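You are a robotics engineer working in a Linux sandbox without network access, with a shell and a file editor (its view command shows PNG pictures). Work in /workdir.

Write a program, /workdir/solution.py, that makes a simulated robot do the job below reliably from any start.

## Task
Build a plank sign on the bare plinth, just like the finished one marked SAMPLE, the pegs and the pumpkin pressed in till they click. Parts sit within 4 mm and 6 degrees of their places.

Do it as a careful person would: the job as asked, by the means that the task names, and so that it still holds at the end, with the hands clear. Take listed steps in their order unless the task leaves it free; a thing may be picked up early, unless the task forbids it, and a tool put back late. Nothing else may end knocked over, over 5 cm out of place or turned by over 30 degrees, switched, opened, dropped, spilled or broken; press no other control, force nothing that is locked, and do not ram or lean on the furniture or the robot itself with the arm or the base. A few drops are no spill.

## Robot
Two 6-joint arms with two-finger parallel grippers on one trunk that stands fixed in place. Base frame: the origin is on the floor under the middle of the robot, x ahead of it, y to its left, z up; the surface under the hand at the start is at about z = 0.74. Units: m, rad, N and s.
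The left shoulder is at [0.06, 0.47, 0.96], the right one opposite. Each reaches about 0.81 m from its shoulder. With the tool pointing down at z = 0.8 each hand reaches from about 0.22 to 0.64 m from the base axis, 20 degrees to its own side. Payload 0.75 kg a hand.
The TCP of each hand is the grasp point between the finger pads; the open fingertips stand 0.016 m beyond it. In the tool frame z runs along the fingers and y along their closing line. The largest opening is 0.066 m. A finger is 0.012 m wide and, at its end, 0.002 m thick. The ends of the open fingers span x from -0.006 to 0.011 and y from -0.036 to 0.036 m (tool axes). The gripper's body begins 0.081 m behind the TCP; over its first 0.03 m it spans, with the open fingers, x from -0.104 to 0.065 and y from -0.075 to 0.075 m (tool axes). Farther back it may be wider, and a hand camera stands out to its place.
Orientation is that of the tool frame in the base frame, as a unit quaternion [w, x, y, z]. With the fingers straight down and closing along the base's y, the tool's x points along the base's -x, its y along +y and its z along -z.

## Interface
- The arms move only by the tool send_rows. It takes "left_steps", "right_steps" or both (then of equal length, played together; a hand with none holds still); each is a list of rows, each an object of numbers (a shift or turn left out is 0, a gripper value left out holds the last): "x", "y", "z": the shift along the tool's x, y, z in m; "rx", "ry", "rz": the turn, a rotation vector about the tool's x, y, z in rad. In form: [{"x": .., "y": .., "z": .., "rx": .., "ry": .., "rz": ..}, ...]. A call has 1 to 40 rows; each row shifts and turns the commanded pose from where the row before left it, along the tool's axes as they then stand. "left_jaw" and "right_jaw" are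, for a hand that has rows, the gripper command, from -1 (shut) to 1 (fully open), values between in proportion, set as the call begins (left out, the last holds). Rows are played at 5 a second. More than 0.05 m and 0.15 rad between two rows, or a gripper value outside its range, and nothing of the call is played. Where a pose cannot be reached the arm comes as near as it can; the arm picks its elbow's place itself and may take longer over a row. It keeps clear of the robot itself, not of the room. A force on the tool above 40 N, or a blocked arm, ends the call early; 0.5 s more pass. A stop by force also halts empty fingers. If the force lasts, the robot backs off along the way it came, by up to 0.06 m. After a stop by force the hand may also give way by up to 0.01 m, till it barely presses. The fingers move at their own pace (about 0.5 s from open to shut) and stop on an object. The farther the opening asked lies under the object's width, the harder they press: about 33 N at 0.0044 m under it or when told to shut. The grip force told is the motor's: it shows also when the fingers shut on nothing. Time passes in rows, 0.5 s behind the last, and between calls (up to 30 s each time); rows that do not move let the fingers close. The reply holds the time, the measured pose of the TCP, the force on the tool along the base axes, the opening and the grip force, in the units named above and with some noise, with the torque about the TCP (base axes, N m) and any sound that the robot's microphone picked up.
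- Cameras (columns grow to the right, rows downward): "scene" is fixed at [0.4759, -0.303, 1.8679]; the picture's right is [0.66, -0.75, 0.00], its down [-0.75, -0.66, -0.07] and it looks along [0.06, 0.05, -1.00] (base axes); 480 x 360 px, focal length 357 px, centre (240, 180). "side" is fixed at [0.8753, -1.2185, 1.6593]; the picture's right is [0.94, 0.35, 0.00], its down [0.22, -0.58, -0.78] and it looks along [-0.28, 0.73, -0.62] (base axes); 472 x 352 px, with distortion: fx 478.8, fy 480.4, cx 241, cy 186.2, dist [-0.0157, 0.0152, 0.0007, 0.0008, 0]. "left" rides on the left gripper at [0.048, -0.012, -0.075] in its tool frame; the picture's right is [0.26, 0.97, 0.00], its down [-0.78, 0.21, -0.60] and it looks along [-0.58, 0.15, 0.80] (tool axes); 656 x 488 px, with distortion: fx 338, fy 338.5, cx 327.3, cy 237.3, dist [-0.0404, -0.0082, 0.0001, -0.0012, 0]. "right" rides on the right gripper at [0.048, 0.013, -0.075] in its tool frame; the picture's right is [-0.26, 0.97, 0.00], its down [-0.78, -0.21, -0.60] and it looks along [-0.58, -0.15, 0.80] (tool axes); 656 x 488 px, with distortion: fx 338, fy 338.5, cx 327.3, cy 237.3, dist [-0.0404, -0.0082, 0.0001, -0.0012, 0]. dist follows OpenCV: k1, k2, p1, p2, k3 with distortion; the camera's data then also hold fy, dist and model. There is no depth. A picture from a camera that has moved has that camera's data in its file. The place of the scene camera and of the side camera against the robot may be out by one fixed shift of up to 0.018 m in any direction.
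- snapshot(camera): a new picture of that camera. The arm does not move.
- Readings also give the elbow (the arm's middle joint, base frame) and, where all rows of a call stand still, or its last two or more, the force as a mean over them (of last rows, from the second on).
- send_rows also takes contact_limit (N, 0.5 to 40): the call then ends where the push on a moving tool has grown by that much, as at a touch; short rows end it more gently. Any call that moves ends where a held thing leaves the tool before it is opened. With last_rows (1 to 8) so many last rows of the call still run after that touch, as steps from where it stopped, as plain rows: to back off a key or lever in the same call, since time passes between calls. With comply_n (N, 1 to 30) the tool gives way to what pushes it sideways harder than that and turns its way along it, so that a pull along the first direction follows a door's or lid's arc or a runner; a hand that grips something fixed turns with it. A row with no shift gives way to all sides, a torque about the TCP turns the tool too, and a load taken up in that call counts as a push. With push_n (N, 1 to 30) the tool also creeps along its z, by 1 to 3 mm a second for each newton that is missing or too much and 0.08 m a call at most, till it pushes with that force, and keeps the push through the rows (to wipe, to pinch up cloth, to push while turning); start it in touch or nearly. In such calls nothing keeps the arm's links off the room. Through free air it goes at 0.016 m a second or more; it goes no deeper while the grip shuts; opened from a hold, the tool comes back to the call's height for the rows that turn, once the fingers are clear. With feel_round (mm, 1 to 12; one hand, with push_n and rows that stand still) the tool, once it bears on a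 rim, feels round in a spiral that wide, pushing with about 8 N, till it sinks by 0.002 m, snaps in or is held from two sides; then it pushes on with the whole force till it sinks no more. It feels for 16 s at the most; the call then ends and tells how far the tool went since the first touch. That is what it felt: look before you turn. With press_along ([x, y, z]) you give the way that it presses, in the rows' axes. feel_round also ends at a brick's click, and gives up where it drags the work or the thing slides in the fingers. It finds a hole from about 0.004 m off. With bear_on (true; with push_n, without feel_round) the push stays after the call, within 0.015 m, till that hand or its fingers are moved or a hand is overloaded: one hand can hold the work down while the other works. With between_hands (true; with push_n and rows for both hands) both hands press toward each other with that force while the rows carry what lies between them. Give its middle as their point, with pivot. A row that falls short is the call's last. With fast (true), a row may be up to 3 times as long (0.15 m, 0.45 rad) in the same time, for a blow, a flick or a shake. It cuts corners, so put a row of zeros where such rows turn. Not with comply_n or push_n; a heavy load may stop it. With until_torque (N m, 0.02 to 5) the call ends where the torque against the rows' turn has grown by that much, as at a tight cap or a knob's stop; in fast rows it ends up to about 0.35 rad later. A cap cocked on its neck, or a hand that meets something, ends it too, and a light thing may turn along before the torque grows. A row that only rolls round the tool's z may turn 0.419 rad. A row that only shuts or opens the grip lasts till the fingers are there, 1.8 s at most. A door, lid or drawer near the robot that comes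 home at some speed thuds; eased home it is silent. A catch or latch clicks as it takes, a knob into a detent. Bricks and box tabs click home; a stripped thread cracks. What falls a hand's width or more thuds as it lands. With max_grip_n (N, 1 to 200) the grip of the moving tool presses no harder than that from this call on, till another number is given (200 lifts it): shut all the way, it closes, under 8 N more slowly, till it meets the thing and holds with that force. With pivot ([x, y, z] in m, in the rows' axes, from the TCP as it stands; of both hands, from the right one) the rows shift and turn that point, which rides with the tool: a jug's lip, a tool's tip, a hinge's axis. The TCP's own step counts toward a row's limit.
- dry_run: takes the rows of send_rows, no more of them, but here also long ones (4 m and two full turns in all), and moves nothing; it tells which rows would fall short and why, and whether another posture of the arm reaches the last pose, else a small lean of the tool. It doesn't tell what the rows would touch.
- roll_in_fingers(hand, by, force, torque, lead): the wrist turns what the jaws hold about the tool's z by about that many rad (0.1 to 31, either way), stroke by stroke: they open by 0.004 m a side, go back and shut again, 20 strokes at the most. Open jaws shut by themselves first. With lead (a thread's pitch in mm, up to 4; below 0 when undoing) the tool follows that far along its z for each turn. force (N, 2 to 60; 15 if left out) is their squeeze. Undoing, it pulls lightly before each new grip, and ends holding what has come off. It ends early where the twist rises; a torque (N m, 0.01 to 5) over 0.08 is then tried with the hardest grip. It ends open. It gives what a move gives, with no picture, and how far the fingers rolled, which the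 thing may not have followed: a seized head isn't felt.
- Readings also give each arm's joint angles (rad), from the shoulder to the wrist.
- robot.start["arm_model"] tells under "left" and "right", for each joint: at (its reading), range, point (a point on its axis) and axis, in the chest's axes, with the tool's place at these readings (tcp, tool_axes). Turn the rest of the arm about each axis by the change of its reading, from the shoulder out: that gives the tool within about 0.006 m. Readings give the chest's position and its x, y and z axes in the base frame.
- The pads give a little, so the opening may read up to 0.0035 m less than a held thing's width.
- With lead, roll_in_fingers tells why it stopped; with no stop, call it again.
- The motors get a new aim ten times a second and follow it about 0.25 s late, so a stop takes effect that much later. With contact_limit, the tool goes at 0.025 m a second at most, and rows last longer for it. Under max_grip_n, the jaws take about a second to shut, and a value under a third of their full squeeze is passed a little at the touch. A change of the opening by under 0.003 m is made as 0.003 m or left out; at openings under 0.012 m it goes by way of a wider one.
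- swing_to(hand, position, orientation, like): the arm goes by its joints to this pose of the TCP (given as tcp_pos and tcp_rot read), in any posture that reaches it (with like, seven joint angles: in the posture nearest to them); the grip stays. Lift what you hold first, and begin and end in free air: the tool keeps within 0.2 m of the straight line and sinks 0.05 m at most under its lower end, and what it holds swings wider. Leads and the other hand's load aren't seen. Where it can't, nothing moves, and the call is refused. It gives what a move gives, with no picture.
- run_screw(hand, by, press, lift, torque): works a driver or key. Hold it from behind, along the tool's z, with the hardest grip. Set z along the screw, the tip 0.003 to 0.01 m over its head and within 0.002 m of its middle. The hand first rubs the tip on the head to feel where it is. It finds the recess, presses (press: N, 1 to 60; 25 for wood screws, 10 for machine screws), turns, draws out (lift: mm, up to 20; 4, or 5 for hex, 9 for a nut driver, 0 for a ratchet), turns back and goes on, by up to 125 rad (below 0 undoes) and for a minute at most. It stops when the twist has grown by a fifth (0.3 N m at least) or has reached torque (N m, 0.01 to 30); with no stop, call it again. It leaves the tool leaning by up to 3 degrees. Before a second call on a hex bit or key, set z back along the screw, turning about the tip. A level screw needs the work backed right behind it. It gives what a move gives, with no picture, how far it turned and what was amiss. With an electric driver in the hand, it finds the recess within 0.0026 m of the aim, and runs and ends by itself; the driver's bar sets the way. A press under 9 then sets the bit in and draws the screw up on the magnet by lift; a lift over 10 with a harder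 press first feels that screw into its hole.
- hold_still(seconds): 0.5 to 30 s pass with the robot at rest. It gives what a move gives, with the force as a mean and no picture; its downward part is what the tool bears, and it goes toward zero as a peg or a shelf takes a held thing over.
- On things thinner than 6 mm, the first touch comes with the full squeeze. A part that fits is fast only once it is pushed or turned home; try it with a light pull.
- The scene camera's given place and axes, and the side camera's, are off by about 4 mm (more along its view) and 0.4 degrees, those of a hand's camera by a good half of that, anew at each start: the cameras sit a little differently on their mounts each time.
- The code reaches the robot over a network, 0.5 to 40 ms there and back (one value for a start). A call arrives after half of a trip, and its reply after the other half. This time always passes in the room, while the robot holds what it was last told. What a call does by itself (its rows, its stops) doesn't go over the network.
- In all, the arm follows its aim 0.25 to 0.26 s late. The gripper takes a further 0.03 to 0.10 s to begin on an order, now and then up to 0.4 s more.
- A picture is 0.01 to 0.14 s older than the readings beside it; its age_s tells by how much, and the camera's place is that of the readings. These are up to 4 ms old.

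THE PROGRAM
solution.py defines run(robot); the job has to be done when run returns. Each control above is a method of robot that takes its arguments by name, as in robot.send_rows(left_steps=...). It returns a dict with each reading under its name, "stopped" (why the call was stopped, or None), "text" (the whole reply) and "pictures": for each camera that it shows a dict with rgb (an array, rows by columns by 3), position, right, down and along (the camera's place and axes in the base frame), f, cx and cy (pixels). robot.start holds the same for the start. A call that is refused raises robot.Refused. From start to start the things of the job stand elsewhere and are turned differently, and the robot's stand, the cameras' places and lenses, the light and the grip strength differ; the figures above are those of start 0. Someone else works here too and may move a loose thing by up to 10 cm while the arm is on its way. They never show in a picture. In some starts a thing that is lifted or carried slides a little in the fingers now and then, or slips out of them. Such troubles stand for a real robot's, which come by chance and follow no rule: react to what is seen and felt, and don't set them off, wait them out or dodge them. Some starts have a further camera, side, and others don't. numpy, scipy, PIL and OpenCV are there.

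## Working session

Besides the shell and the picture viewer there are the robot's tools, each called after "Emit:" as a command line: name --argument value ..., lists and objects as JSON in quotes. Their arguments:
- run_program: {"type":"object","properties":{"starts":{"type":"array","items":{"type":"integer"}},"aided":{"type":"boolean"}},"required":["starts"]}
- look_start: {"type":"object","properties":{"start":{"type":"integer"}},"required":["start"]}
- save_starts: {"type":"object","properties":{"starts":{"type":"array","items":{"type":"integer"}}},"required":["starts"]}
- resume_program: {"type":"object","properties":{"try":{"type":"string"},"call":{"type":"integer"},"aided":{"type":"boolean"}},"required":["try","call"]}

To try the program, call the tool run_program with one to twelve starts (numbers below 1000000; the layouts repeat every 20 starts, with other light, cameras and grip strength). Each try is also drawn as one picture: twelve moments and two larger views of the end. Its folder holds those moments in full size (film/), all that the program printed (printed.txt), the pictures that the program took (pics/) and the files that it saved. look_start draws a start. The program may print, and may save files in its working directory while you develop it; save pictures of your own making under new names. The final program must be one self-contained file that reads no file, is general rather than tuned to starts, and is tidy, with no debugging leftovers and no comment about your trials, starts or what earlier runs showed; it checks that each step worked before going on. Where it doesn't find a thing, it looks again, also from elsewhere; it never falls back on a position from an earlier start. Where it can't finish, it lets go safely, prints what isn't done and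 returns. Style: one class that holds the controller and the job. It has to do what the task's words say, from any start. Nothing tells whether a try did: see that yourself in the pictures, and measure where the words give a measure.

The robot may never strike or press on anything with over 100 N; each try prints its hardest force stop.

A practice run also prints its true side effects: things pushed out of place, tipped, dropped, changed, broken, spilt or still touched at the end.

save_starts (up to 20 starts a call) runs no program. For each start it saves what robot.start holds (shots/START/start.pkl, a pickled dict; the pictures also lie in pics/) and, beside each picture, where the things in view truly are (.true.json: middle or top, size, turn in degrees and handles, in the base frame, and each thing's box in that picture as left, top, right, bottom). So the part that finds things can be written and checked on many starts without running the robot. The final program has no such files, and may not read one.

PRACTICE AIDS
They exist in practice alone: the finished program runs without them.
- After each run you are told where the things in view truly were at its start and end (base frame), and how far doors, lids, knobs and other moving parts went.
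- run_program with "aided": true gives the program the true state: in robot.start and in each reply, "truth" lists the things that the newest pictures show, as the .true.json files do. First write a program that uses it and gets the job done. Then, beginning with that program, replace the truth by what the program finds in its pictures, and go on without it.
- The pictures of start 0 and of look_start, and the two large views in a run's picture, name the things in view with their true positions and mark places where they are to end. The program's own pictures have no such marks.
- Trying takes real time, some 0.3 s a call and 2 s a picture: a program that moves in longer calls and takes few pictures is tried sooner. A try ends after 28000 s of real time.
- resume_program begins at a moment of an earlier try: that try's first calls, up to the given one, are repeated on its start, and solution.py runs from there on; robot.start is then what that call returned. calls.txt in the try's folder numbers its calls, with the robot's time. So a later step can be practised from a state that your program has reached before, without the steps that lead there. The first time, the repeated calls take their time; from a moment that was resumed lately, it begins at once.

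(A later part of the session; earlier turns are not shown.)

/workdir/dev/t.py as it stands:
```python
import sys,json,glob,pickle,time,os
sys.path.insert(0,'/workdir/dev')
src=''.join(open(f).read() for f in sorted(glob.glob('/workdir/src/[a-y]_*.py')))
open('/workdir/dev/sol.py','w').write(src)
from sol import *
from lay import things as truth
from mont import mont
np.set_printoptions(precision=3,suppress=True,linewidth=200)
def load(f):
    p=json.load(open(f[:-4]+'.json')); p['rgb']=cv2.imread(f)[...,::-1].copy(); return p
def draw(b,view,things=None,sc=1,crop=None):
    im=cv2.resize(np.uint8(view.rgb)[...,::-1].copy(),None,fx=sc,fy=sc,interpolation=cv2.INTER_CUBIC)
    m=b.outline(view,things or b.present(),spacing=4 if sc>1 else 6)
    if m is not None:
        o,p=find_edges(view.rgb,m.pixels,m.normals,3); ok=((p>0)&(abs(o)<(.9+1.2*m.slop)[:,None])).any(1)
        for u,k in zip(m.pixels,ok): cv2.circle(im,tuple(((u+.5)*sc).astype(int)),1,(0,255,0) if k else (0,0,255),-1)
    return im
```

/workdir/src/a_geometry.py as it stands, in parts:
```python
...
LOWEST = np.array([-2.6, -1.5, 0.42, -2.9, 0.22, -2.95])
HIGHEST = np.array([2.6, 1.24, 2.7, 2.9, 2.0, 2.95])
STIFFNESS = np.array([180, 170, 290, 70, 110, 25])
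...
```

```bash
cd /workdir; cat src/d_state.py src/f_moving.py
```

```text
class SignBuilder:
    """The controller and the job."""

    def __init__(self, robot):
        self.robot, self.reading = robot, robot.start
        self.rng = np.random.default_rng(0)
        self.nodes, self.things, self.cov = [], [], np.zeros((0, 0))
        self.lenses = dict(robot.start["pictures"])
        self.scene = self.node(camera_pose(self.lenses["scene"]), [0.011] * 3 + [0.007] * 3)
        self.arms, self.sounds, self.table, self.trouble = {}, [], None, None
        for hand in HANDS:
            joints = robot.start["arm_model"][hand]
            shoulder = np.add(joints["point"][1], np.round(robot.start["chest position"], 2))
            camera = inv(self.read_tool(hand)) @ camera_pose(self.lenses[hand])
            arm = self.arms[hand] = Record(
                shoulder=shift(shoulder), camera=camera, held=None, hold=None, width=OPENING,
                sense=np.sign(joints["axis"][0][2]), bias=np.zeros(6), gain=1, anchored=False,
                base=self.node(shift(shoulder), [0.005] * 6),
                offsets=self.node(np.zeros(6), [0.03, 0.02, 0.02, 0.05, 0.05, 0.05]),
                slack=self.node(np.eye(4), SLACK), mount=self.node(camera, [0.0025] * 3 + [0.004] * 3))
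            arm.q = arm.sent = angles(inv(arm.shoulder) @ self.read_tool(hand))
        self.sample, self.plinth = self.thing("sample", SAMPLE), self.thing("plinth", PLINTH)
        self.post_rack, self.plank_rack = self.thing("post rack", POST_RACK), self.thing("plank rack", PLANK_RACK)
        self.rail, self.pumpkin = self.thing("rail", RAIL), self.thing("pumpkin", PUMPKIN)
        self.pegs = [self.thing("peg", PEG) for _ in range(2)]
        self.posts = [self.thing("post", PLAIN_POST) for _ in POST_SLOTS]
        self.planks = [self.thing("plank", PLANK) for _ in PLANK_SLOTS]
        for post, slot in zip(self.posts, POST_SLOTS):
            self.put(post, slot, (0.0005, 0.0005, 0.0001, 0.003, 0.003, 0.03), self.post_rack)
        for plank, slot in zip(self.planks, PLANK_SLOTS):
            self.put(plank, slot, (0.002, 0.0005, 0.0002, 0.01, 0.001, 0.004), self.plank_rack)

    # ------------------------------------------------------------ the estimate

    def node(self, value, spread):
        """Six more unknowns: a pose, or an arm's joint offsets."""
        size = len(self.cov)
        made = Record(value=value, slot=slice(size, size + 6), parent=None)
        self.cov = np.pad(self.cov, (0, 6))
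        self.cov[made.slot, made.slot] = np.diag(np.square(spread))
        self.nodes.append(made)
        return made

    def thing(self, name, form, colour=None):
        made = self.node(np.eye(4), np.zeros(6))
        vars(made).update(name=name, form=form, colour=colour, known=False, fits=None, seated=False, tries=0)
        self.things.append(made)
        return made

    def put(self, thing, T, spread, parent=None, frame=None):
        """Takes a thing to be at T from now on, riding with a parent thing or hand."""
        thing.parent, thing.known = parent, True
        thing.value = inv(self.locate(parent)[0]) @ T
        self.cov[thing.slot] = self.cov[:, thing.slot] = 0
        self.doubt(thing, spread, shift(T[:3, 3]) if frame is None else frame)

    def doubt(self, thing, spread, frame):
        """Adds uncertainty to a thing's pose, along and about the axes of a frame."""
        root = adjoint(inv(self.where(thing)) @ frame) * spread
        self.cov[thing.slot, thing.slot] += root @ root.T

    def frames(self, hand, q=None):
        """Where the links and the tool truly are when the joints read q."""
        arm = self.arms[hand]
        frames = arm.base.value @ links((arm.q if q is None else q) + arm.offsets.value)
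        frames[6] = frames[6] @ arm.slack.value
        return frames

    def tool(self, hand, q=None):
        return self.frames(hand, q)[6]

    def locate(self, what, q=None):
        """The pose of a thing or hand, and how the unknowns move it."""
        if what is None:
            return np.eye(4), np.zeros((6, len(self.cov)))
        if isinstance(what, str):
            arm, frames, J = self.arms[what], self.frames(what, q), np.zeros((6, len(self.cov)))
            J[:, arm.base.slot], J[:, arm.offsets.slot] = adjoint(arm.base.value), screws(frames)
            J[:, arm.slack.slot] = adjoint(frames[6])
            return frames[6], J
        return self.chain(*self.locate(what.parent), what)

    @staticmethod
    def chain(T, J, node):
        T = T @ node.value
        J[:, node.slot] = adjoint(T)
        return T, J

    def where(self, thing):
        return self.locate(thing)[0]

    def eye(self, view):
        if view.camera == "scene":
            return self.locate(self.scene)
        return self.chain(*self.locate(view.camera, view.q), self.arms[view.camera].mount)

    def memory(self):
        return [(node.value, node.parent) for node in self.nodes], self.cov.copy()

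    def recall(self, memory, change=None):
        """Goes back to a remembered estimate, plus a change of its unknowns."""
        self.cov = memory[1].copy()
        for node, (value, parent) in zip(self.nodes, memory[0]):
            if change is not None:
                step = change[node.slot]
                value = value + step if value.ndim == 1 else value @ twist(step)
            node.value, node.parent = value, parent

    def read_tool(self, hand):
        w, x, y, z = self.reading[hand + "_tcp_rot"]
        return pose(Rotation.from_quat([x, y, z, w]).as_matrix(), self.reading[hand + "_tcp_pos"])

    def note(self, hand, T):
        """Takes in a tool reading; what was learned of the arm's slack fades as it moves."""
        arm = self.arms[hand]
        q = angles(inv(arm.shoulder) @ T)
        keep, slot = np.exp(-np.linalg.norm(q - arm.q) / 0.5), arm.slack.slot
        arm.q, arm.slack.value = q, twist(untwist(arm.slack.value) * keep)
        self.cov[slot] *= keep
        self.cov[:, slot] *= keep
        self.cov[slot, slot] += np.diag(np.square(SLACK)) * (1 - keep ** 2)

    def limbs(self, hand, q=None, width=None):
        """An arm's bodies, fingers first, as (shape, pose)."""
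        frames = self.frames(hand, q)
        finger = shift(0, (self.arms[hand].width if width is None else width) / 2, 0)
        return [(FINGER, frames[6] @ finger), (FINGER, frames[6] @ MIRROR @ finger), (PALM, frames[6]),
                (LOWER_LINK, frames[3]), (UPPER_LINK, frames[1])]

    def present(self, but=()):
        return [thing for thing in self.things
                if thing.known and getattr(thing.parent, "known", True) and not among(thing, but)]

    def placed(self, things):
        return [(thing.form, self.where(thing)) for thing in things]

    def blinds(self, view):
        """The planes of all that can hide something from a view."""
        limbs = [limb for hand in HANDS
                 for limb in (self.limbs(hand, view.q, view.width) if hand == view.camera else self.limbs(hand))]
        things = [grown(planes_of([(form, T)]), -0.3 * form.radius if form.pieces else -0.0003)
                  for form, T in self.placed(self.present())]
        return np.vstack(things + [grown(planes_of(limbs), 0.0015), ROOM.planes[1:]])

    # ------------------------------------------------------------ moving

    def solve(self, hand, T):
        """The joint readings that bring the tool truly to T (one pose or many)."""
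        arm = self.arms[hand]
        return angles(inv(arm.base.value) @ np.asarray(T) @ inv(arm.slack.value)) - arm.offsets.value

    def take_in(self, reply):
        self.reading = {**self.reading, **reply}
        self.sounds += re.findall("[a-z]+", str(reply.get("heard", "")))
        for hand, arm in self.arms.items():
            self.note(hand, self.read_tool(hand))
            arm.width = max(self.reading[hand + "_width"], 0.0)

    def send(self, hand, aims, jaw=None):
        """Plays joint aims as rows."""
        arm = self.arms[hand]
        extra = {} if jaw is None else {hand + "_jaw": float(np.clip(2 * jaw / OPENING - 1, -1, 1))}
        aims = spaced([arm.sent] + aims, 1.2)
        for first in range(0, len(aims), 40):
            poses = [links(aim)[6] for aim in [arm.sent] + aims[first:first + 40]]
            rows = [dict(zip(("x", "y", "z", "rx", "ry", "rz"), untwist(inv(A) @ B).tolist()))
                    for A, B in zip(poses, poses[1:])]
            reply = self.robot.send_rows(**{hand + "_steps": rows}, **extra)
            self.take_in(reply)
            arm.sent = aims[first:first + 40][-1]
            if reply["stopped"]:
                arm.sent, arm.anchored = arm.q + friction(arm.q)[0], False
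                raise Trouble(f"the {hand} arm was stopped: {reply['stopped']}")
            if arm.held and not self.grips(hand, arm.hold):
                raise Trouble(f"the {arm.held.name} has slipped")

    def follow(self, hand, path, pace=1.0, tremble=0, push=None):
        """Moves through joint postures, each joint's aim leading it by its friction.

        In a fine move the aims of the large joints tremble, which frees them of friction;
        that fades out over so many last rows. A push is a force and its point in the tool.
        """
        arm, aims = self.arms[hand], []
        postures = spaced([arm.q] + list(path), pace)
        if push:
            postures += postures[-1:] * (3 - len(postures))
            for row, q in enumerate(postures):
                frames = self.frames(hand, q)
                torques = np.r_[push[0], np.cross(move(frames[6], push[1]), push[0])] @ screws(frames)
                postures[row] = q + torques / STIFFNESS * min(1, (row + 1) / 3)
        postures = [arm.q] * 2 + postures + postures[-1:] * max(tremble, 2)
        for row, (earlier, q) in enumerate(zip(postures, postures[2:]), 1):
            (sag, band), left = friction(q), len(postures) - 2 - row
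            lead = np.clip((q - earlier) / (0.016 if tremble else 0.002), -1, 1)
            if tremble:
                lead[:3] += (1 - np.abs(lead[:3])) * np.sin(left * np.pi / 2) * (1.05 + 0.65 * min(1, left / tremble))
            aims.append(q + sag + arm.bias + lead * band)
        self.send(hand, aims)

    def line(self, hand, start, poses, step):
        """The postures that move the tool along straight lines through true poses."""
        points = []
        for A, B in zip([start] + poses, poses):
            count = int((np.abs(untwist(inv(A) @ B)) / ([step] * 3 + [6 * step] * 3)).max()) + 1
            points += [between(A, B, (k + 1) / count) for k in range(count)]
        return self.solve(hand, points)

    def steer(self, hand, poses, step=0.012, tremble=4, push=None):
        path = self.line(hand, self.tool(hand), poses, step)
        if (path < LOWEST - 0.12).any() or (path > HIGHEST + 0.12).any():
            raise Trouble(f"a line is out of the {hand} arm's reach")
        self.follow(hand, path, tremble=tremble, push=push)

    def settle(self, hand, T, point=(0, 0, 0), within=0.0012, lever=0.04, tries=4):
        """Moves to a pose and learns the joints' sag, till a point that rides with the tool is in place."""
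        arm = self.arms[hand]
        for _ in range(tries):
            self.steer(hand, [T], 0.008, tremble=8)
            arm.bias = np.clip(arm.bias + arm.gain * (self.solve(hand, T) - arm.q), -0.025, 0.025)
            arm.gain, now = max(0.35, arm.gain / 2), self.tool(hand)
            error = np.r_[(move(T, point) - move(now, point)) * (1, 1, 0.4), untwist(T @ inv(now))[3:] * lever]
            if np.linalg.norm(error) < within:
                break
        return np.linalg.norm(error)

    def jaws(self, hand, width):
        self.send(hand, [self.arms[hand].sent] * 2, jaw=width)

    def anchor(self, hand):
        """Tells the robot the pose it is to hold, so that later rows start from a known one."""
        arm = self.arms[hand]
        T, m = arm.shoulder @ links(arm.sent)[6], arm.sense
        x, y, z, w = Rotation.from_matrix(T[:3, :3]).as_quat().tolist()
        like = np.insert(arm.sent * (m, 1, 1, m, 1, m), 2, 0).tolist()
        self.take_in(self.robot.swing_to(hand=hand, position=T[:3, 3].tolist(), orientation=[w, x, y, z], like=like))
        arm.anchored = True

    # ------------------------------------------------------------ keeping clear

    def obstacles(self, but=(), arm=None):
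        """The planes of the room, the things that no hand holds, and an arm with its load."""
        placed = self.placed([thing for thing in self.present(but) if thing.parent not in HANDS or thing.parent == arm])
        return planes_of([(ROOM, np.eye(4))] + placed + (self.limbs(arm) if arm else []))

    def room(self, hand, q, planes, width=None, load=None, finger_planes=None):
        """The least spare distance of an arm at q, and of its load (shape, pose in the tool)."""
        limbs = self.limbs(hand, q, width)
        near = planes if finger_planes is None else finger_planes
        gaps = [gap(*limb, near) - 0.002 for limb in limbs[:2]]
        gaps += [gap(*limbs[2], planes) - 0.007, gap(*limbs[3], planes) - 0.012]
        return min(gaps + ([gap(load[0], limbs[2][1] @ load[1], near)] if load else []))

    def route(self, hand, goal, planes):
        """Postures that lead an arm to a goal well clear of all else, or None."""
        arm = self.arms[hand]
        load = arm.held and (arm.held.form, arm.held.value)
        ends = [(self.tool(hand, q)[:3, 3], self.room(hand, q, planes, load=load)) for q in (arm.q, goal)]

        def clear(a, b):
            postures = spaced([a, b], 0.4)
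            for q in (postures[k] for k in self.rng.permutation(len(postures))):
                at = self.tool(hand, q)[:3, 3]
                need = min([0.02] + [spare + 0.1 * np.linalg.norm(at - end) - 0.005 for end, spare in ends])
                if self.room(hand, q, planes, load=load) < need:
                    return False
            return True

        def exits(q):
            """Clear ways out of a posture, each a list that begins with it."""
            T = self.tool(hand, q)
            steps = [[]] + [[U] for U in self.solve(hand, [shift(0, 0, 0.07) @ T, T @ shift(0, 0, -0.06)])]
            steps = [way + [(way or [q])[0] - (0, by, 0, 0, 0, 0)] * (by > 0) for way in steps for by in (0, 0.2, 0.45)]
            return [[q] + way for way in steps
                    if np.isfinite(strain(np.array([q] + way)[1:])).all() and all(map(clear, [q] + way, way))]

        def length(path):
            return np.abs(np.diff(path, axis=0)).max(1).sum()

        if clear(arm.q, goal):
            return [goal]
        trees = exits(arm.q), exits(goal)
        pairs = itertools.product(*trees)
        for attempt in range(300):
            for out, back in sorted(pairs, key=lambda pair: length(pair[0] + pair[1][::-1]))[:100 if attempt == 0 else 5]:
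                if clear(out[-1], back[-1]):
                    return out[1:] + back[::-1]
            side, pairs = attempt % 2, []
            way = trees[side][self.rng.integers(len(trees[side]))]
            q = way[-1] + (self.resting(hand) - way[-1]) * self.rng.uniform(0, 0.5) + self.rng.normal(0, 0.2, 6)
            if np.isfinite(strain(q)) and clear(way[-1], q):
                trees[side].append(way + [q])
                pairs = [(way + [q], other)[::1 - 2 * side] for other in trees[1 - side]]
        return None

    def travel(self, hand, goal):
        """Goes through free air to a posture; the other arm makes way if it has to."""
        other, arm = OTHER[hand], self.arms[hand]
        if np.abs(goal - arm.q).max() < 0.005:
            return
        self.make_way(hand, [goal])
        path = self.route(hand, goal, self.obstacles(arm=other))
        if path is None and self.arms[other].held is None and not self.at_rest(other):
            self.rest(other)
            path = self.route(hand, goal, self.obstacles(arm=other))
        if path is None:
            raise Trouble(f"no clear way for the {hand} arm")
        arm.bias, arm.gain = np.zeros(6), 0.9
        self.follow(hand, path, pace=0.8 if arm.held else 1.0)

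    def make_way(self, hand, postures):
        """Sends the other arm to rest if it is near any of these postures."""
        other, held = OTHER[hand], self.arms[hand].held
        planes = planes_of(self.limbs(other))
        near = min(self.room(hand, q, planes, load=held and (held.form, held.value)) for q in postures) < 0.02
        if near and self.arms[other].held is None and not self.at_rest(other):
            self.rest(other)

    def resting(self, hand):
        side = np.sign(self.arms[hand].shoulder[1, 3])
        return angles(pointing((0.2, 0.12 * side, 0.15), 0.55 * side))

    def at_rest(self, hand):
        return np.abs(self.arms[hand].q - self.resting(hand)).max() < 0.1

    def rest(self, hand, first=True):
        if not self.at_rest(hand):
            path = self.route(hand, self.resting(hand), self.obstacles(arm=OTHER[hand]))
            if path is None and first:
                self.rest(OTHER[hand], first=False)
                path = self.route(hand, self.resting(hand), self.obstacles(arm=OTHER[hand]))
            if path is None:
                raise Trouble(f"no clear way to rest for the {hand} arm")
            self.follow(hand, path)
        if not self.arms[hand].anchored:
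            self.anchor(hand)

    # ------------------------------------------------------------ choosing views

    def viewpoints(self, hand, target, distances):
        """Postures from which a hand's camera sees a point between its open fingers."""
        arm = self.arms[hand]
        bearing = np.arctan2(*(target - arm.shoulder[:3, 3])[1::-1])
        ray = arm.camera[:3, :3] @ unit([0, -0.25, 1])
        poses = []
        for heading, tilt, roll in itertools.product(np.arange(-3, 4) * 0.5, (-0.3, 0, 0.3, 0.6, 0.9), (0, -1.2, 1.2, 2.4, -2.4)):
            T = pointing(target, bearing + heading, tilt, roll)
            poses += [T @ shift(-arm.camera[:3, 3] - distance * ray) for distance in distances]
        postures = self.solve(hand, poses)
        return postures[strain(postures) < 1]

    def drift(self, what, other, point=(0, 0, 0)):
        """How the unknowns move a point of a hand or thing against another thing."""
        T, J = self.locate(what)
        return (adjoint(shift(-move(T, point))) @ (J - self.locate(other)[1]))[:3]

    def scatter(self, drift):
        """How unsure such a point is."""
        return np.sqrt(np.linalg.eigvalsh(drift @ self.cov @ drift.T)[-1])

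    def best_view(self, hand, things, target, distances, avoid=(), unlike=None, facing=None, drift=None):
        """The posture whose picture would tell most about these things, or about one drift; or None.

        It keeps off the postures that the other arm is about to take and off the
        line of sight of an earlier view, and may have to face a given side.
        """
        arm, other = self.arms[hand], OTHER[hand]
        planes = self.obstacles(arm=other if self.arms[other].held else None)
        planes = np.vstack([planes] + [grown(planes_of(self.limbs(other, q, OPENING)), 0.012) for q in avoid])
        postures, options = self.viewpoints(hand, target, distances), []
        margin = 0.018 + min(0.04, 2 * self.scatter(self.drift(hand, self.plinth)))
        for q in [arm.q] + list(postures[self.rng.permutation(len(postures))]):
            view = Record(camera=hand, lens=self.lenses[hand], q=q, width=OPENING)
            sight = unit(target - self.eye(view)[0][:3, 3])
            if unlike is not None and sight @ unit(target - self.eye(unlike)[0][:3, 3]) > 0.85:
                continue
            if facing is not None and sight @ facing > -0.45 or self.room(hand, q, planes, OPENING) < margin:
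                continue
            marks = self.outline(view, things, spacing=10)
            if marks is not None:
                gain = np.eye(len(self.cov)) + weighed(marks, marks.weight) @ marks.across @ self.cov
                worth = np.linalg.slogdet(gain)[1] + 2 * np.log(len(marks.pixels))
                if drift is not None:
                    worth = worth / 4 - 4 * np.log(np.trace(drift @ self.cov @ np.linalg.solve(gain, drift.T)))
                options.append((worth - 0.7 * np.abs(q - arm.q).max() - 0.5 * (q is not arm.q), q))
            if len(options) >= 50:
                break
        return max(options, key=lambda option: option[0], default=(0, None))[1]

    def look(self, hand, things, target, distances=(0.17, 0.23, 0.3), **wishes):
        """Takes a picture from the best viewpoint and studies it."""
        q = self.best_view(hand, things, target, distances, **wishes)
        return None if q is None else self.look_from(hand, q)

    def look_from(self, hand, q):
        self.travel(hand, q)
        if self.arms[hand].width < OPENING - 0.004 and self.room(hand, q, self.obstacles(), OPENING) > 0:
            self.jaws(hand, OPENING)
        return self.study(self.snap(hand))
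```

```bash
cd /workdir; cat src/g_survey.py; cat dev/dbg.py dev/x2.py dev/build.sh dev/mockall.sh
```

```text
    # ------------------------------------------------------------ finding things

    def middle(self, thing):
        return move(self.where(thing), (thing.form.cloud.min(0) + thing.form.cloud.max(0)) / 2)

    def nearer_hand(self, place):
        return min(HANDS, key=lambda hand: np.linalg.norm(place - self.arms[hand].shoulder[:3, 3]))

    def overview(self):
        """A scene picture with the arms out of the way."""
        for hand in HANDS:
            self.rest(hand)
        return self.snap("scene")

    def table_top(self, view):
        """A map of the table, as far as a picture shows it."""
        cells = np.stack(np.meshgrid(np.arange(MAP_SIZE[1]), np.arange(MAP_SIZE[0])), -1)
        points = move(inv(self.eye(view)[0]), np.dstack([cells * CELL + MAP_CORNER, np.full(MAP_SIZE, TABLE)]))
        plain = np.linalg.norm(sample(self.tint_of(view), project(view.lens, points)), axis=2) < 0.2
        plain = cv2.erode(np.uint8(plain & in_picture(view.lens, points)), np.ones((3, 3)))
        _, labels, stats, _ = cv2.connectedComponentsWithStats(plain)
        outline = cv2.convexHull(np.int32(cells[labels == 1 + stats[1:, cv2.CC_STAT_AREA].argmax()]))
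        return cv2.fillConvexPoly(np.zeros(MAP_SIZE, np.uint8), outline, 1)

    def sweeps(self):
        """Hand pictures of the whole table, for what the scene picture doesn't show."""
        for x, y in ((0.35, -0.45), (0.6, -0.45), (0.35, -0.15), (0.6, -0.15), (0.35, 0.15), (0.65, 0.25)):
            target = np.array([x, y, TABLE])
            hand = self.nearer_hand(target)
            planes = self.obstacles()
            postures = [q for q in self.viewpoints(hand, target, (0.38,)) if self.room(hand, q, planes) > 0.06]
            if postures and self.arms[hand].held is None:
                yield self.look_from(hand, min(postures, key=strain))

    def search(self, thing, overview):
        """Finds a thing on the table, first in the scene picture and then from nearer by."""
        find = self.find_knob if thing.form.pieces else self.find
        if not any(find(view, thing) for view in itertools.chain([overview], self.sweeps())):
            raise Trouble(f"the {thing.name} is nowhere to be seen")

    def need(self, *things):
        """Searches for those of the things whose place isn't known."""
        for thing in things:
            if thing is not None and not thing.known:
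                self.search(thing, self.overview())
                if not thing.form.pieces and not self.confirm(thing, views=2):
                    self.lose(thing)

    def lose(self, thing):
        """Gives up the estimate of a thing, or of what it rides on if that has moved."""
        if thing.parent in HANDS:
            self.arms[thing.parent].held = None
        elif thing.parent is not None and thing.parent.fits is False:
            thing = thing.parent
        thing.parent, thing.known, thing.seated = None, False, False
        raise Trouble(f"the {thing.name} is not where it should be")

    def find_knob(self, view, thing):
        """Searches a picture for a peg or the pumpkin, and looks at likely places from two sides."""
        spots, options = self.free_spots(view, 0.006), []
        for other in self.present():
            if other.form.pieces:
                spots = spots[np.linalg.norm(spots[:, :2] - self.where(other)[:2, 3], axis=1) > other.form.radius + 0.008]
        for _, T in self.knob_options(view, thing, spots):
            if all(np.linalg.norm(T[:2, 3] - U[:2, 3]) > 0.04 for U in options):
                options.append(T)
        for T in options[:3]:
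            hand, around = self.nearer_hand(T[:3, 3]), []
            self.put(thing, T, (0.01, 0.01, 0.005, 0.5, 0.5, 0.5))
            for _ in range(2):
                q = self.best_view(hand, [thing], T[:3, 3], (0.2, 0.26), unlike=around[-1] if around else None)
                if q is not None:
                    thing.known = False
                    around.append(self.look_from(hand, q))
                    thing.known = True
            spots, thing.known = self.spots_near(thing, 0.042), False
            if around and self.fit_knob(around, thing, spots):
                return True
            thing.known = False
        return False

    def confirm(self, thing, hand=None, views=1):
        """Looks at a thing till it has fitted so many pictures; the last of them, or None."""
        view, hand = None, hand or self.nearer_hand(self.middle(thing))
        for _ in range(views + 1):
            view = self.look(hand, self.family(thing), self.middle(thing), unlike=view)
            views -= bool(view and thing.fits)
            if not views:
                return view
        return None

    def survey(self):
        """Finds all things, learns the arms' errors and reads the sample."""
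        first = [self.view_of(hand, self.lenses[hand]) for hand in HANDS]
        for hand in HANDS:
            self.follow(hand, [self.resting(hand)])
        overview = self.overview()
        self.table = self.table_top(overview)
        large = (self.sample, self.post_rack, self.plank_rack, self.plinth, self.rail)
        missing = [thing for thing in large if not self.find(overview, thing)]
        for view in first:
            self.study(view)
        for thing in missing:
            self.search(thing, overview)
        self.persist(self.calibrate, "left", self.plank_rack)
        self.persist(self.sort_planks)
        self.persist(self.calibrate, "right", self.post_rack)
        for post in self.posts:
            self.persist(self.find_groove, post)
        self.study(overview)
        for thing in [self.pumpkin] + self.pegs:
            self.attempt(self.search, thing, overview)

    def calibrate(self, hand, rack):
        """Learns an arm's errors from four views of the large things."""
        view = None
        self.rest(OTHER[hand])
        for thing in (rack, self.plinth, rack, self.rail):
            view = self.look(hand, self.present(but=[self.sample]), self.middle(thing), (0.28, 0.35), unlike=view)

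    def find_groove(self, post):
        self.need(post.parent, post)
        view, top = None, move(self.where(post), (POST_TOP - 0.02) * Z)
        for _ in range(4):
            view = self.look(self.nearer_hand(top), [post], top, (0.17, 0.22), unlike=view)
            if view and post.fits and self.read_groove(view, post):
                return
        if post.fits is False:
            self.lose(post)
        raise Trouble("a post's groove can't be made out")

    def paint(self, view, T):
        """The ground colour of the front of a plank at T, or None if too little of it shows."""
        C = self.eye(view)[0]
        points = move(T, list(itertools.product(np.linspace(-0.08, 0.08, 33), [-0.0052], np.linspace(0.01, 0.032, 6))))
        points = points[in_picture(view.lens, move(inv(C), points)) & ~hidden(C[:3, 3], points, self.blinds(view))]
        if len(points) < 50 or unit(C[:3, 3] - T[:3, 3]) @ T[:3, 1] > -0.25:
            return None
        seen = tints(sample(view.rgb, project(view.lens, move(inv(C), points))))
        likes = (np.linalg.norm(seen[:, None] - seen, axis=2) < 0.15).sum(1)
        return seen[likes.argmax()]

    def paints(self, thing, slots):
        """The ground colours of planks at these places in a thing, from as many views as it takes."""
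        self.need(thing)
        found = [None] * len(slots)
        for _ in range(4):
            T = self.where(thing)
            target = move(T, np.mean([slot[:3, 3] for slot, paint in zip(slots, found) if paint is None], 0) + 0.018 * Z)
            hand = self.nearer_hand(target)
            q = self.best_view(hand, self.family(thing), target, (0.28, 0.36, 0.44), facing=-T[:3, 1])
            if q is None:
                break
            view = self.look_from(hand, q)
            if thing is self.sample:
                thing.fits = self.try_fit(view, [thing], NUDGE / 2)
            for k, slot in enumerate(slots):
                if thing.fits and found[k] is None:
                    found[k] = self.paint(view, self.where(thing) @ slot)
            if all(paint is not None for paint in found):
                return np.array(found)
        if thing.fits is False:
            self.lose(thing)
        raise Trouble(f"the colours on the {thing.name} can't be made out")

    def sort_planks(self):
        """Puts the planks in the order of the sample's, from the bottom up."""
        wanted = self.paints(self.sample, [plank_place(k) for k in range(PLANKS)])
        racked = self.paints(self.plank_rack, [plank.value for plank in self.planks])
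        apart = (wanted - wanted.mean(0))[:, None] - (racked - racked.mean(0))
        self.planks = [self.planks[k] for k in linear_sum_assignment((apart ** 2).sum(2))[1]]


# ================================================================ development only
import time as _time, pickle as _pickle, io as _io, traceback as _tb, os as _os
np.set_printoptions(precision=3, suppress=True, linewidth=200)
_FORMS = {k: v for k, v in list(globals().items()) if isinstance(v, Record) and hasattr(v, 'cloud')}
_LOG = []


def L(*a):
    _LOG.append(' '.join(('%.3f' % x) if isinstance(x, (float, np.floating)) else str(x) for x in a))


class _P(_pickle.Pickler):
    def persistent_id(self, o):
        if isinstance(o, Record):
            return next((k for k, v in _FORMS.items() if v is o), None)


class _U(_pickle.Unpickler):
    def persistent_load(self, k):
        return _FORMS[k]


class Spy:
    def __init__(s, robot):
        s.r, s.start, s.Refused, s.n, s.truth, s.t = robot, robot.start, robot.Refused, 0, {}, 0

    def __getattr__(s, name):
        def call(**k):
            s.n += 1
            r = getattr(s.r, name)(**k)
            s.t = r.get('time_s', s.t)
            if r.get('truth'): s.truth = r['truth']
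            if r.get('stopped'): L('   STOP', s.n, r['stopped'])
            if r.get('heard'): L('   HEARD', s.n, r['heard'])
            return r
        return call


def mm(v): return np.round(np.asarray(v) * 1e3, 1)
def err(A, B):
    d = untwist(inv(A) @ B); return '%s mm %s deg' % (mm(d[:3]), np.round(np.degrees(d[3:]), 1))


class Debug(SignBuilder):
    def __init__(self, robot, state=None):
        if state is None:
            super().__init__(Spy(robot))
        else:
            self.robot = Spy(robot); d = _U(open(state, 'rb')).load(); self.robot.n = d.pop('_n'); vars(self).update(d)
            self.take_in(robot.start)
            for a in self.arms.values():
                for k, v in dict(bias=np.zeros(6), give=np.zeros(6), gain=.9).items(): vars(a).setdefault(k, v)

    def save(self, name):
        d = {k: v for k, v in vars(self).items() if k != 'robot'}; d['_n'] = self.robot.n
        d['reading'] = {k: v for k, v in d['reading'].items() if k != 'pictures'}
        with open('ck_%03d_%s.pkl' % (self.robot.n, name), 'wb') as f: _P(f).dump(d)

    def draw(self, view, things=None):
        im = np.uint8(view.rgb)[..., ::-1].copy(); m = self.outline(view, things or self.present(), spacing=6)
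        if m is not None:
            o, p = find_edges(view.rgb, m.pixels, m.normals, 3); ok = ((p > 0) & (abs(o) < (.9 + 1.2 * m.slop)[:, None])).any(1)
            for u, k in zip(m.pixels, ok): cv2.circle(im, tuple((u + .5).astype(int)), 1, (0, 255, 0) if k else (0, 0, 255), -1)
        cv2.imwrite('v%03d_%s.jpg' % (self.robot.n, view.camera), im)

    def study(self, view):
        C = self.eye(view)[0]
        if view.camera != 'scene' and KEEP: self.save('pre'); _pickle.dump((view.camera, view.lens), open('pic_%03d.pkl' % self.robot.n, 'wb'))
        super().study(view)
        d = untwist(inv(C) @ self.eye(view)[0])
        L('  see', self.robot.n, view.camera, 'd %.1fmm %.1fdeg' % (np.linalg.norm(d[:3]) * 1e3, np.degrees(np.linalg.norm(d[3:]))),
          'ok:', sum(t.fits is True for t in self.present()), 'bad:', [t.name for t in self.present() if t.fits is False])
        self.draw(view)
        return view


    def state(self, hand):
        a = self.arms[hand]
        return 'F', np.round(self.reading[hand + '_force']).astype(int), 'lead', np.round(mm(a.sent - a.q - friction(a.q)[0] - a.bias)).astype(int), 'w %.1f' % (a.width * 1e3)

    def guide(self, thing, poses, step=0.004, force=0, point=(0, 0, 0), **k):
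        r = super().guide(thing, poses, step, force, point, **k)
        R = self.where(self.plinth)[:3, :3]
        L('  guide', self.robot.n, 'f', force, 'miss', mm(self.miss(thing, poses[-1], point) @ R),
          'rot', np.round(np.degrees(untwist(self.where(thing) @ inv(poses[-1]))[3:] @ R), 1), *self.state(thing.parent))
        if FILM and force < 5 and thing.name in ("plank", "rail"): self.draw(self.snap(OTHER[thing.parent]))
        return r

    def settle(self, hand, T, *a, **k):
        n = self.robot.n; r = super().settle(hand, T, *a, **k)
        L('  settle', self.robot.n, 'tries', self.robot.n - n, 'left %.1f' % (r * 1e3))
        return r

    def jaws(self, hand, width):
        super().jaws(hand, width)
        if width == 0: L('  shut', self.robot.n, 'w %.1f' % (self.arms[hand].width * 1e3), 'grip', self.reading[hand + '_gripper_force'])

    def watch(self, thing, partners, points, goal, within):
        before = thing.value
        try: super().watch(thing, partners, points, goal, within)
        finally: L('  watch', self.robot.n, 'in hand', err(before, thing.value), 'scatter', [float(mm(self.scatter(self.drift(thing, p, x)[:2]))) for p, x in zip(partners, points)])

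    def take_hold(self, plan):
        h = plan.hold
        L('  hold', plan.hand, 'cost %.1f' % getattr(plan, 'cost', 0), 'at', mm(move(h.T, h.pinch)), 'z', np.round(h.T[:3, 2], 2), 'y', np.round(h.T[:3, 1], 2), 'skew %.0f' % np.degrees(np.arcsin(abs((self.where(plan.thing) @ plan.way)[2, 1]))))
        super().take_hold(plan)
        if FILM: self.draw(self.snap(plan.hand))

    def mount(self, thing):
        L('> mount', thing.name, '@%d t=%.0f' % (self.robot.n, self.robot.t)); self.save('mount_' + thing.name)
        super().mount(thing)
        self.true_sign([thing])

    def true_sign(self, things=None):
        T = self.robot.truth; T = T.get('things', []) if isinstance(T, dict) else T
        P = [t for t in T if 'bare' in t['name']]
        for thing in things or []:
            L('  est', thing.name, thing.fits, err(self.nearest_goal(thing), self.where(thing)))
        if P:
            P = flat(*P[0]['centre'][:2], np.radians(P[0]['yaw']))
            for t in T:
                c = move(inv(P), t['centre'])
                if abs(c[0]) < .14 and abs(c[1]) < .06 and 'bare' not in t['name'] and (things is None or min(np.linalg.norm(self.middle(x) - t['centre']) for x in things) < .025):
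                    L('  true', t['name'], np.round(mm(c)), round(np.degrees(wrap(np.radians(t['yaw']) - yaw_of(P)))), t['tilt'])

    def nearest_goal(self, thing):
        W = self.where(thing)
        return min(self.task(thing).goals, key=lambda G: np.linalg.norm((G - W) * (.05, .05, .05, 1)))


KEEP = FILM = False
STATS = []


def traced(name, show=None):
    def f(self, *a, **k):
        t0, n0 = _time.process_time(), self.robot.n
        names = [getattr(x, 'name', x) for x in a if isinstance(x, str) or hasattr(x, 'name')]
        L('>', name, *names, '@%d t=%.0f' % (n0, self.robot.t))
        if name in CHECKPOINTS: self.save(name)
        try:
            r = getattr(SignBuilder, name)(self, *a, **k)
        except Exception as e:
            L('!', name, repr(e)); raise
        if show: L('<', name, show(self, r, *a), 'cpu %.1f' % (_time.process_time() - t0))
        return r
    if hasattr(SignBuilder, name): setattr(Debug, name, f)


CHECKPOINTS = ('drag', 'draw_near')
for _n in ('survey', 'search', 'sort_planks', 'find_groove', 'draw_near', 'drag', 'park', 'pick', 'recover', 'release'):
    traced(_n)
traced('find', lambda s, r, v, t, *a: (r, s.where(t)[:3, 3], round(np.degrees(yaw_of(s.where(t))))))
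traced('fit_knob', lambda s, r, v, t, *a: (r, s.where(t)[:3, 3], s.where(t)[:3, 2]))


def guarded(robot, body, state=None):
    t0 = _time.time(); b = Debug(robot, state)
    try:
        body(b)
    except Exception:
        L(' > '.join(f.name for f in _tb.extract_tb(__import__('sys').exc_info()[2])[2:]), _tb.format_exc().split('\n')[-4:]); print(_tb.format_exc().split('\n')[-2][:200])
    b.save('end')
    print('calls', b.robot.n, 'sim %.0f real %.0f cpu %.0f' % (b.robot.t, _time.time() - t0, _time.process_time()))
    open('log.txt', 'w').write('\n'.join(_LOG) + '\n')

FILM = True
def run(robot):
    guarded(robot, lambda b: b.build())
#!/bin/bash
# build.sh [experiment.py] -> solution.py (debug build); without argument the final build
cd /workdir
if [ -n "$1" ]; then cat src/[a-y]_*.py dev/dbg.py "$1" > solution.py; else cat src/[a-z]_*.py > solution.py; fi
python -c "import ast;ast.parse(open('/workdir/solution.py').read())" && wc -l solution.py
#!/bin/bash
cd /workdir; export OMP_NUM_THREADS=1 OPENBLAS_NUM_THREADS=1; python dev/t.py
python dev/mock.py $1 0 1 2 3 4 5 6 7 8 9 > dev/o1.txt 2>&1 & sleep 1
python dev/mock.py $1 10 11 12 13 14 15 16 17 18 19 > dev/o2.txt 2>&1; wait; cat dev/o1.txt dev/o2.txt
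```

```bash
cd /workdir; sed -i 's/HIGHEST = np.array(\[2.6, 1.24,/HIGHEST = np.array([2.6, 1.2,/' src/a_geometry.py; cat src/c_pictures.py | sed -n 1,161p; cat dev/mock.py
```

```text
# ---------------------------------------------------------------- pictures

# Tints against the table's, as warmth, lack of green and lightness (see tints).
COLOURS = {"dark": (0.74, 0.02, -0.18), "tan": (0.8, -0.16, -0.03), "cream": (0.3, -0.05, 0.12),
           "shade": (0.55, 0.0, -0.62), "orange": (1.45, 0.06, -0.12), "yellow": (1.3, -0.69, 0.0),
           "green": (0.5, -0.53, -0.1), "red": (1.12, 0.62, -0.17)}


def tints(rgb):
    r, g, b = np.moveaxis(np.log(rgb + 12), -1, 0)
    return np.stack([r - b, r + b - 2 * g, (r + g + b) * 0.35 / 3], -1)


def likeness(tint, colour):
    """How much of this colour, from 0 to 1, is mixed with the table's."""
    colour = np.float32(colour)
    part = tint @ colour / (colour @ colour)
    rest = tint - np.clip(part, 0, 1.25)[..., None] * colour
    return np.clip(part, 0, 1) * np.exp(-(rest ** 2).sum(-1) / (0.02 + 0.05 * (colour @ colour)))


def camera_pose(picture):
    u, _, vt = np.linalg.svd(np.array([picture["right"], picture["down"], picture["along"]]).T)
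    return pose(u @ vt, picture["position"])


def project(lens, points):
    """Pixels of points given in the camera's frame."""
    depth = np.maximum(points[..., 2], 1e-3)
    x, y = points[..., 0] / depth, points[..., 1] / depth
    k1, k2, p1, p2, k3 = lens.get("dist", (0, 0, 0, 0, 0))
    r = np.minimum(x * x + y * y, 2.0)
    gain = 1 + r * (k1 + r * (k2 + r * k3))
    return np.stack([lens["cx"] + lens["f"] * (x * gain + 2 * p1 * x * y + p2 * (r + 2 * x * x)),
                     lens["cy"] + lens.get("fy", lens["f"]) * (y * gain + p1 * (r + 2 * y * y) + 2 * p2 * x * y)], -1)


def in_picture(lens, points):
    pixels, (rows, columns) = project(lens, points), lens["rgb"].shape[:2]
    return (points[..., 2] > 0.02) & (pixels > 4).all(-1) & (pixels < (columns - 5, rows - 5)).all(-1)


def sample(image, pixels):
    grid = pixels.astype(np.float32).reshape(len(pixels), -1, 2)
    parts = [cv2.remap(image, grid[k:k + 30000], None, cv2.INTER_LINEAR, borderMode=cv2.BORDER_REPLICATE)
             for k in range(0, len(grid), 30000)]
    return np.concatenate(parts).reshape(pixels.shape[:-1] + image.shape[2:])


def hidden(eye, points, planes):
    """Whether one of the bodies cuts the line of sight to each point."""
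    planes = planes[(heights(eye[None], planes)[0] > 0).any(1)]
    at_eye, at_point = heights(eye[None], planes), heights(points, planes)
    which, body = np.nonzero(~((at_eye > 0) & (at_point > 0)).any(2))
    a, b = at_eye[0, body], at_point[which, body]
    cut = a / np.where(a == b, 1e-9, a - b)
    crossed = np.where(a > 0, cut, 0).max(1) < np.where(b > 0, cut, 1).min(1)
    return np.bincount(which[crossed], minlength=len(points)) > 0


def grown(planes, margin):
    return planes - (0, 0, 0, margin)


def contour(form, eye):
    """The edges that face an eye: points, steps along them, edge numbers, model error."""
    if not form.pieces:
        beads = form.beads
        sight = unit(eye - beads[:, :3])
        facing = np.maximum((sight * beads[:, 6:9]).sum(1), (sight * beads[:, 9:12]).sum(1))
        beads = beads[facing > 0.03]
        return beads[:, :3], beads[:, 3:6], beads[:, 12].astype(int), np.zeros(len(beads))
    sight, found = turn(swing(unit(-eye), Z))[:3, :3], []

    def flatten(points):
        ahead = (points - eye) @ sight.T
        return np.float32(1000 * ahead[:, :2] / ahead[:, 2:])

    for piece, slop in zip(form.pieces, (0.0008, 0.0001)):
        hull = piece[cv2.convexHull(flatten(piece), returnPoints=False).ravel()]
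        for a, b in zip(hull, np.roll(hull, -1, 0)):
            count = int(np.linalg.norm(b - a) / 0.0007) + 1
            found += [(*(a + (b - a) * (k + 0.5) / count), *(b - a) / count, len(found) if count > 12 else slop > 0.0005, slop)
                      for k in range(count)]
    found, head = np.array(found), cv2.convexHull(flatten(form.pieces[0]))
    covered = np.array([cv2.pointPolygonTest(head, tuple(at), False) > 0 for at in flatten(found[:, :3]).tolist()])
    ahead = (found[:, 2] < -form.half_height) & (eye[2] < -form.half_height)
    found = found[(found[:, 7] > 0.0005) | ~covered | ahead]
    return found[:, :3], found[:, 3:6], found[:, 6].astype(int), found[:, 7]


def edge_maps(rgb):
    """Edge strength across each of eight directions."""
    image = cv2.GaussianBlur(rgb, (0, 0), 1.0)
    level = cv2.GaussianBlur(image.mean(2), (0, 0), 3) + 30
    gx, gy = cv2.Sobel(image, -1, 1, 0) / 8, cv2.Sobel(image, -1, 0, 1) / 8
    xx, xy, yy = (cv2.GaussianBlur((a * b).sum(2), (0, 0), 0.8) / level ** 2
                  for a, b in ((gx, gx), (gx, gy), (gy, gy)))
    angle = np.arange(8, dtype=np.float32)[:, None, None] * np.float32(np.pi / 8)
    across = np.cos(angle) ** 2 * xx + np.sin(2 * angle) * xy + np.sin(angle) ** 2 * yy
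    power = np.sqrt(np.maximum(across, 0)) - 1.5 * np.sqrt(np.maximum(xx + yy - across, 0))
    power = np.maximum(power - 0.01, 0)
    return np.ascontiguousarray(np.moveaxis(power / (power + 0.05), 0, -1))


def find_edges(rgb, pixels, normals, reach):
    """Places and strengths of the edges met along each normal."""
    steps = np.arange(-reach - 1.5, reach + 1.6, 0.5)
    line = pixels[:, None] + steps[None, :, None] * normals[:, None]
    tangents = (normals[:, ::-1] * (1, -1))[:, None]
    cut = sum(sample(rgb, line + k * tangents) for k in (-1.5, -0.5, 0.5, 1.5)) / 4
    slope = np.linalg.norm(cut[:, 4:] - cut[:, :-4] + cut[:, 3:-1] - cut[:, 1:-3], axis=2) / 3
    level = (cut[:, 4:] + cut[:, :-4]).mean(2) / 2 + 30
    a, b, c = slope[:, :-2], slope[:, 1:-1], slope[:, 2:]
    power = np.where((b >= a) & (b > c), b / level[:, 1:-1], 0)
    power[power < np.maximum(0.035, 0.25 * power.max(1, keepdims=True))] = 0
    return steps[3:-3] + np.clip(0.25 * (a - c) / np.minimum(a - 2 * b + c, -1e-6), -0.5, 0.5), power


def weighed(marks, weight):
    """What each point of an outline tells of the unknowns, less what a slight swelling of a thing would explain."""
    told, swelling = marks.across.T * weight, marks.swell.T * weight
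    return told - told @ marks.swell / (1 + np.diag(swelling @ marks.swell)) @ swelling


def climb(score, mean, spread, rng, first=600, rounds=5):
    """Cross-entropy search for the best score; score takes one guess a row."""
    root, best = np.diag(spread), mean
    for count in [first] + [300] * rounds:
        guesses = np.vstack([best, mean + rng.standard_normal((count, len(mean))) @ root.T])
        marks = score(guesses)
        elite = guesses[np.argsort(-marks)[:24]]
        best, mean = elite[0], elite[:8].mean(0)
        root = np.linalg.cholesky(np.atleast_2d(np.cov(elite.T)) + np.diag(np.square(spread) / 400))
    return best, marks.max()


def probes(parts, rng):
    """Points in and around the coloured bodies of a resting thing: (colour, points, weights)."""
    bodies = [(colour or body.colour, move(T, body.points), move(T, skin(body, 0.004)))
              for form, T, colour in parts for body in form.solids if colour or body.colour]
    found, whole = [], 1 + 0.35 * (len(bodies) - 1)
    for number, (colour, corners, surface) in enumerate(bodies):
        middle, size = corners.mean(0), np.ptp(corners, axis=0)
        inner = surface[rng.integers(len(surface), size=int(10 + 140 * size.max()))] - middle
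        inner = middle + inner * np.maximum(1 - 0.006 / size, 0.3)
        weights = np.full(len(inner), (0.35 if number else 1) / whole / len(inner))
        found.append((colour, inner, weights))
        if corners[:, 2].min() > 0.02 or size[2] > 0.06:
            continue
        hull = corners[ConvexHull(corners[:, :2]).vertices, :2]
        sides = np.roll(hull, -1, 0) - hull
        run = np.r_[0, np.cumsum(np.linalg.norm(sides, axis=1))]
        at = (np.arange(len(inner)) + 0.5) * run[-1] / len(inner)
        k = np.searchsorted(run, at) - 1
        ring = hull[k] + unit(sides[k]) * (at - run[k])[:, None]
        ring += unit(sides[k])[:, ::-1] * (1, -1) * (0.005 + 0.15 * size[2])
        found.append((colour, np.c_[ring, np.full(len(ring), middle[2])], -weights))
    return found

"""Ideal-robot test of the planning on the saved layouts (optionally jittered)."""
from t import *
import traceback
class Mock(SignBuilder):
    def __init__(s,lay,seed=0,jit=0):
        st=pickle.load(open(f'/workdir/shots/{lay}/start.pkl','rb')); super().__init__(Record(start=st,Refused=KeyError))
        s.out=[]; s.rows=0; s.calls=0; s.snaps=0; r=np.random.default_rng(seed*100+lay); TR=truth(lay)
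        get=lambda n:[t for t in TR if n in t['name']]
        P=lambda t:flat(*t['centre'][:2],np.radians(t['yaw']))
        pr=P(get('green plank')[0]); a,b=sorted(get('grooved post'),key=lambda t:-t['centre'][1])
        qr=flat(*(np.add(a['centre'],b['centre'])[:2]/2),np.radians(b['yaw']))@shift(0,-.05,0)
        sp=np.full(6,1e-4); s.cov*=1e-2
        s.put(s.plank_rack,pr,sp); s.put(s.post_rack,qr,sp); s.put(s.plinth,P(get('bare')[0]),sp)
        s.put(s.sample,flat(max(.79,pr[0,3]+.26),pr[1,3]+.02,np.radians(-78)),sp); s.put(s.rail,P(get('rail')[0])@rests(RAIL)[0],sp)
        s.posts[0].value=s.posts[0].value@turn(-np.pi/2*Z)
        for p in s.posts: p.form=POST
        s.planks=[s.planks[k] for k in(2,4,0,3,1)]
        for th,L in((s.pegs[0],get('cream')[:1]),(s.pegs[1],get('cream')[1:]),([s.pumpkin][0],get('orange wooden'))):
            t=L[0] if L else dict(centre=[.4,-.62,.76],tilt=84)
            for _ in range(50):
                T=flat(*t['centre'][:2],r.uniform(-np.pi,np.pi))@rests(th.form)[2 if t['tilt']<20 else 0]
                T=T@shift(0,0,.012 if th.form is PEG else .004)
                if t['centre'][2]>.772 and t['tilt']>20: T=shift(0,0,.016)@T
                if gap(th.form,T,planes_of(s.placed(s.present())))>-.001: break
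            s.put(th,T,sp)
        s.table=np.zeros(MAP_SIZE,np.uint8); s.table[50:345,48:235]=1
        for h,a in s.arms.items(): a.q=a.sent=s.resting(h); a.anchored=True
    def say(s,*a): s.out.append(' '.join('%.2f'%x if isinstance(x,(float,np.floating)) else str(x) for x in a))
    def follow(s,hand,path,pace=1.,tremble=0,push=None):
        a=s.arms[hand]; s.rows+=len(spaced([a.q]+list(path),pace))+max(2,tremble); s.calls+=1; a.q=a.sent=path[-1]; s.sounds.append('snap')
    def jaws(s,hand,w): s.arms[hand].width=w or s.grip-.002; s.rows+=2; s.calls+=1
    def snap(s,c): s.snaps+=1; return Record(camera=c,lens=s.lenses[c],q=s.arms[c].q,width=s.arms[c].width)
    def study(s,v):
        G=s.present(but=[s.sample]); m=s.outline(v,G)
        for t in G: t.fits=None
        if m is not None:
            gain=weighed(m,m.weight)@m.across@s.cov; s.cov=s.cov-s.cov@np.linalg.solve(np.eye(len(gain))+gain,gain)
            for t,n in zip(G,np.bincount(m.owner,minlength=len(G))): t.fits=True if n>=14 else None
        return v
    def take_hold(s,p):
        s.grip=p.hold.width; T=s.where(p.thing)@p.way
        skew=0 if p.thing.form.pieces else np.degrees(untwist(inv(p.hold.T)@p.way)[3])
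        s.say(' ',p.thing.name[:3]+p.thing.name[-1],p.hand[0],'c%.1f'%getattr(p,'cost',0),'t%.0f'%np.degrees(np.arccos(-np.clip(p.hold.T[2,2],-1,1))),*(['SKEW%.0f'%skew] if abs(skew)>1 else []),*(['cl%.0f'%np.degrees(np.arcsin(T[2,1]))] if p.thing.form.pieces and abs(T[2,1])>.1 else []))
        super().take_hold(p)
    def park(s,t,way): s.say('| PARK'); super().park(t,way)
    def drag(s,way): s.say('| DRAG',len(way),'->%.2f %.2f %.0f'%(*way[-1][:2,3],np.degrees(yaw_of(way[-1])))); super().drag(way)
    def mount(s,t): s.say('|'); super().mount(t)
    def survey(s): pass
    def anchor(s,h): pass
    def attempt(s,*a):
        r=super().attempt(*a)
        if not r and s.trouble is not getattr(s,'last',0): s.last=s.trouble; s.say('!!',str(s.trouble))
        return r
    def guide(s,t,poses,step=.004,force=0,point=0*Z,tremble=8): super().guide(t,[shift(0,0,-.005*(force in(2.5,3.5)))@T for T in poses],step,force,point,tremble)
    def route(s,h,g,pl):
        r=super().route(h,g,pl); a=s.arms[h]
        if r is None: s.say('NOROUTE',*[s.room(h,q,pl,load=a.held and (a.held.form,a.held.value))*1e3 for q in(a.q,g)],a.width*1e3,s.tool(h)[:3,3],s.tool(h,g)[:3,3])
        return r
if __name__=='__main__':
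    seed=int(sys.argv[1])
    for lay in map(int,sys.argv[2:]):
        b=Mock(lay,seed); t0=time.time()
        try: b.build(); res='ok' if all(t.seated for t in b.pegs+[b.pumpkin]) else 'KNOBS'
        except Trouble as e: res='FAIL '+str(e)+' @'+'>'.join(f.name for f in traceback.extract_tb(e.__traceback__)[2:] if 'sol.py' in f.filename)
        print(lay,res,'cpu %.0f sim %.0f snaps %d'%(time.time()-t0,b.rows*.2+b.calls*.5,b.snaps),' '.join(b.out).replace('   ',' ') if res!="ok" or os.environ.get("V") else " ".join(o for o in b.out if "|" in o and len(o)>1 or "!!" in o or "SKEW" in o),flush=True)
```

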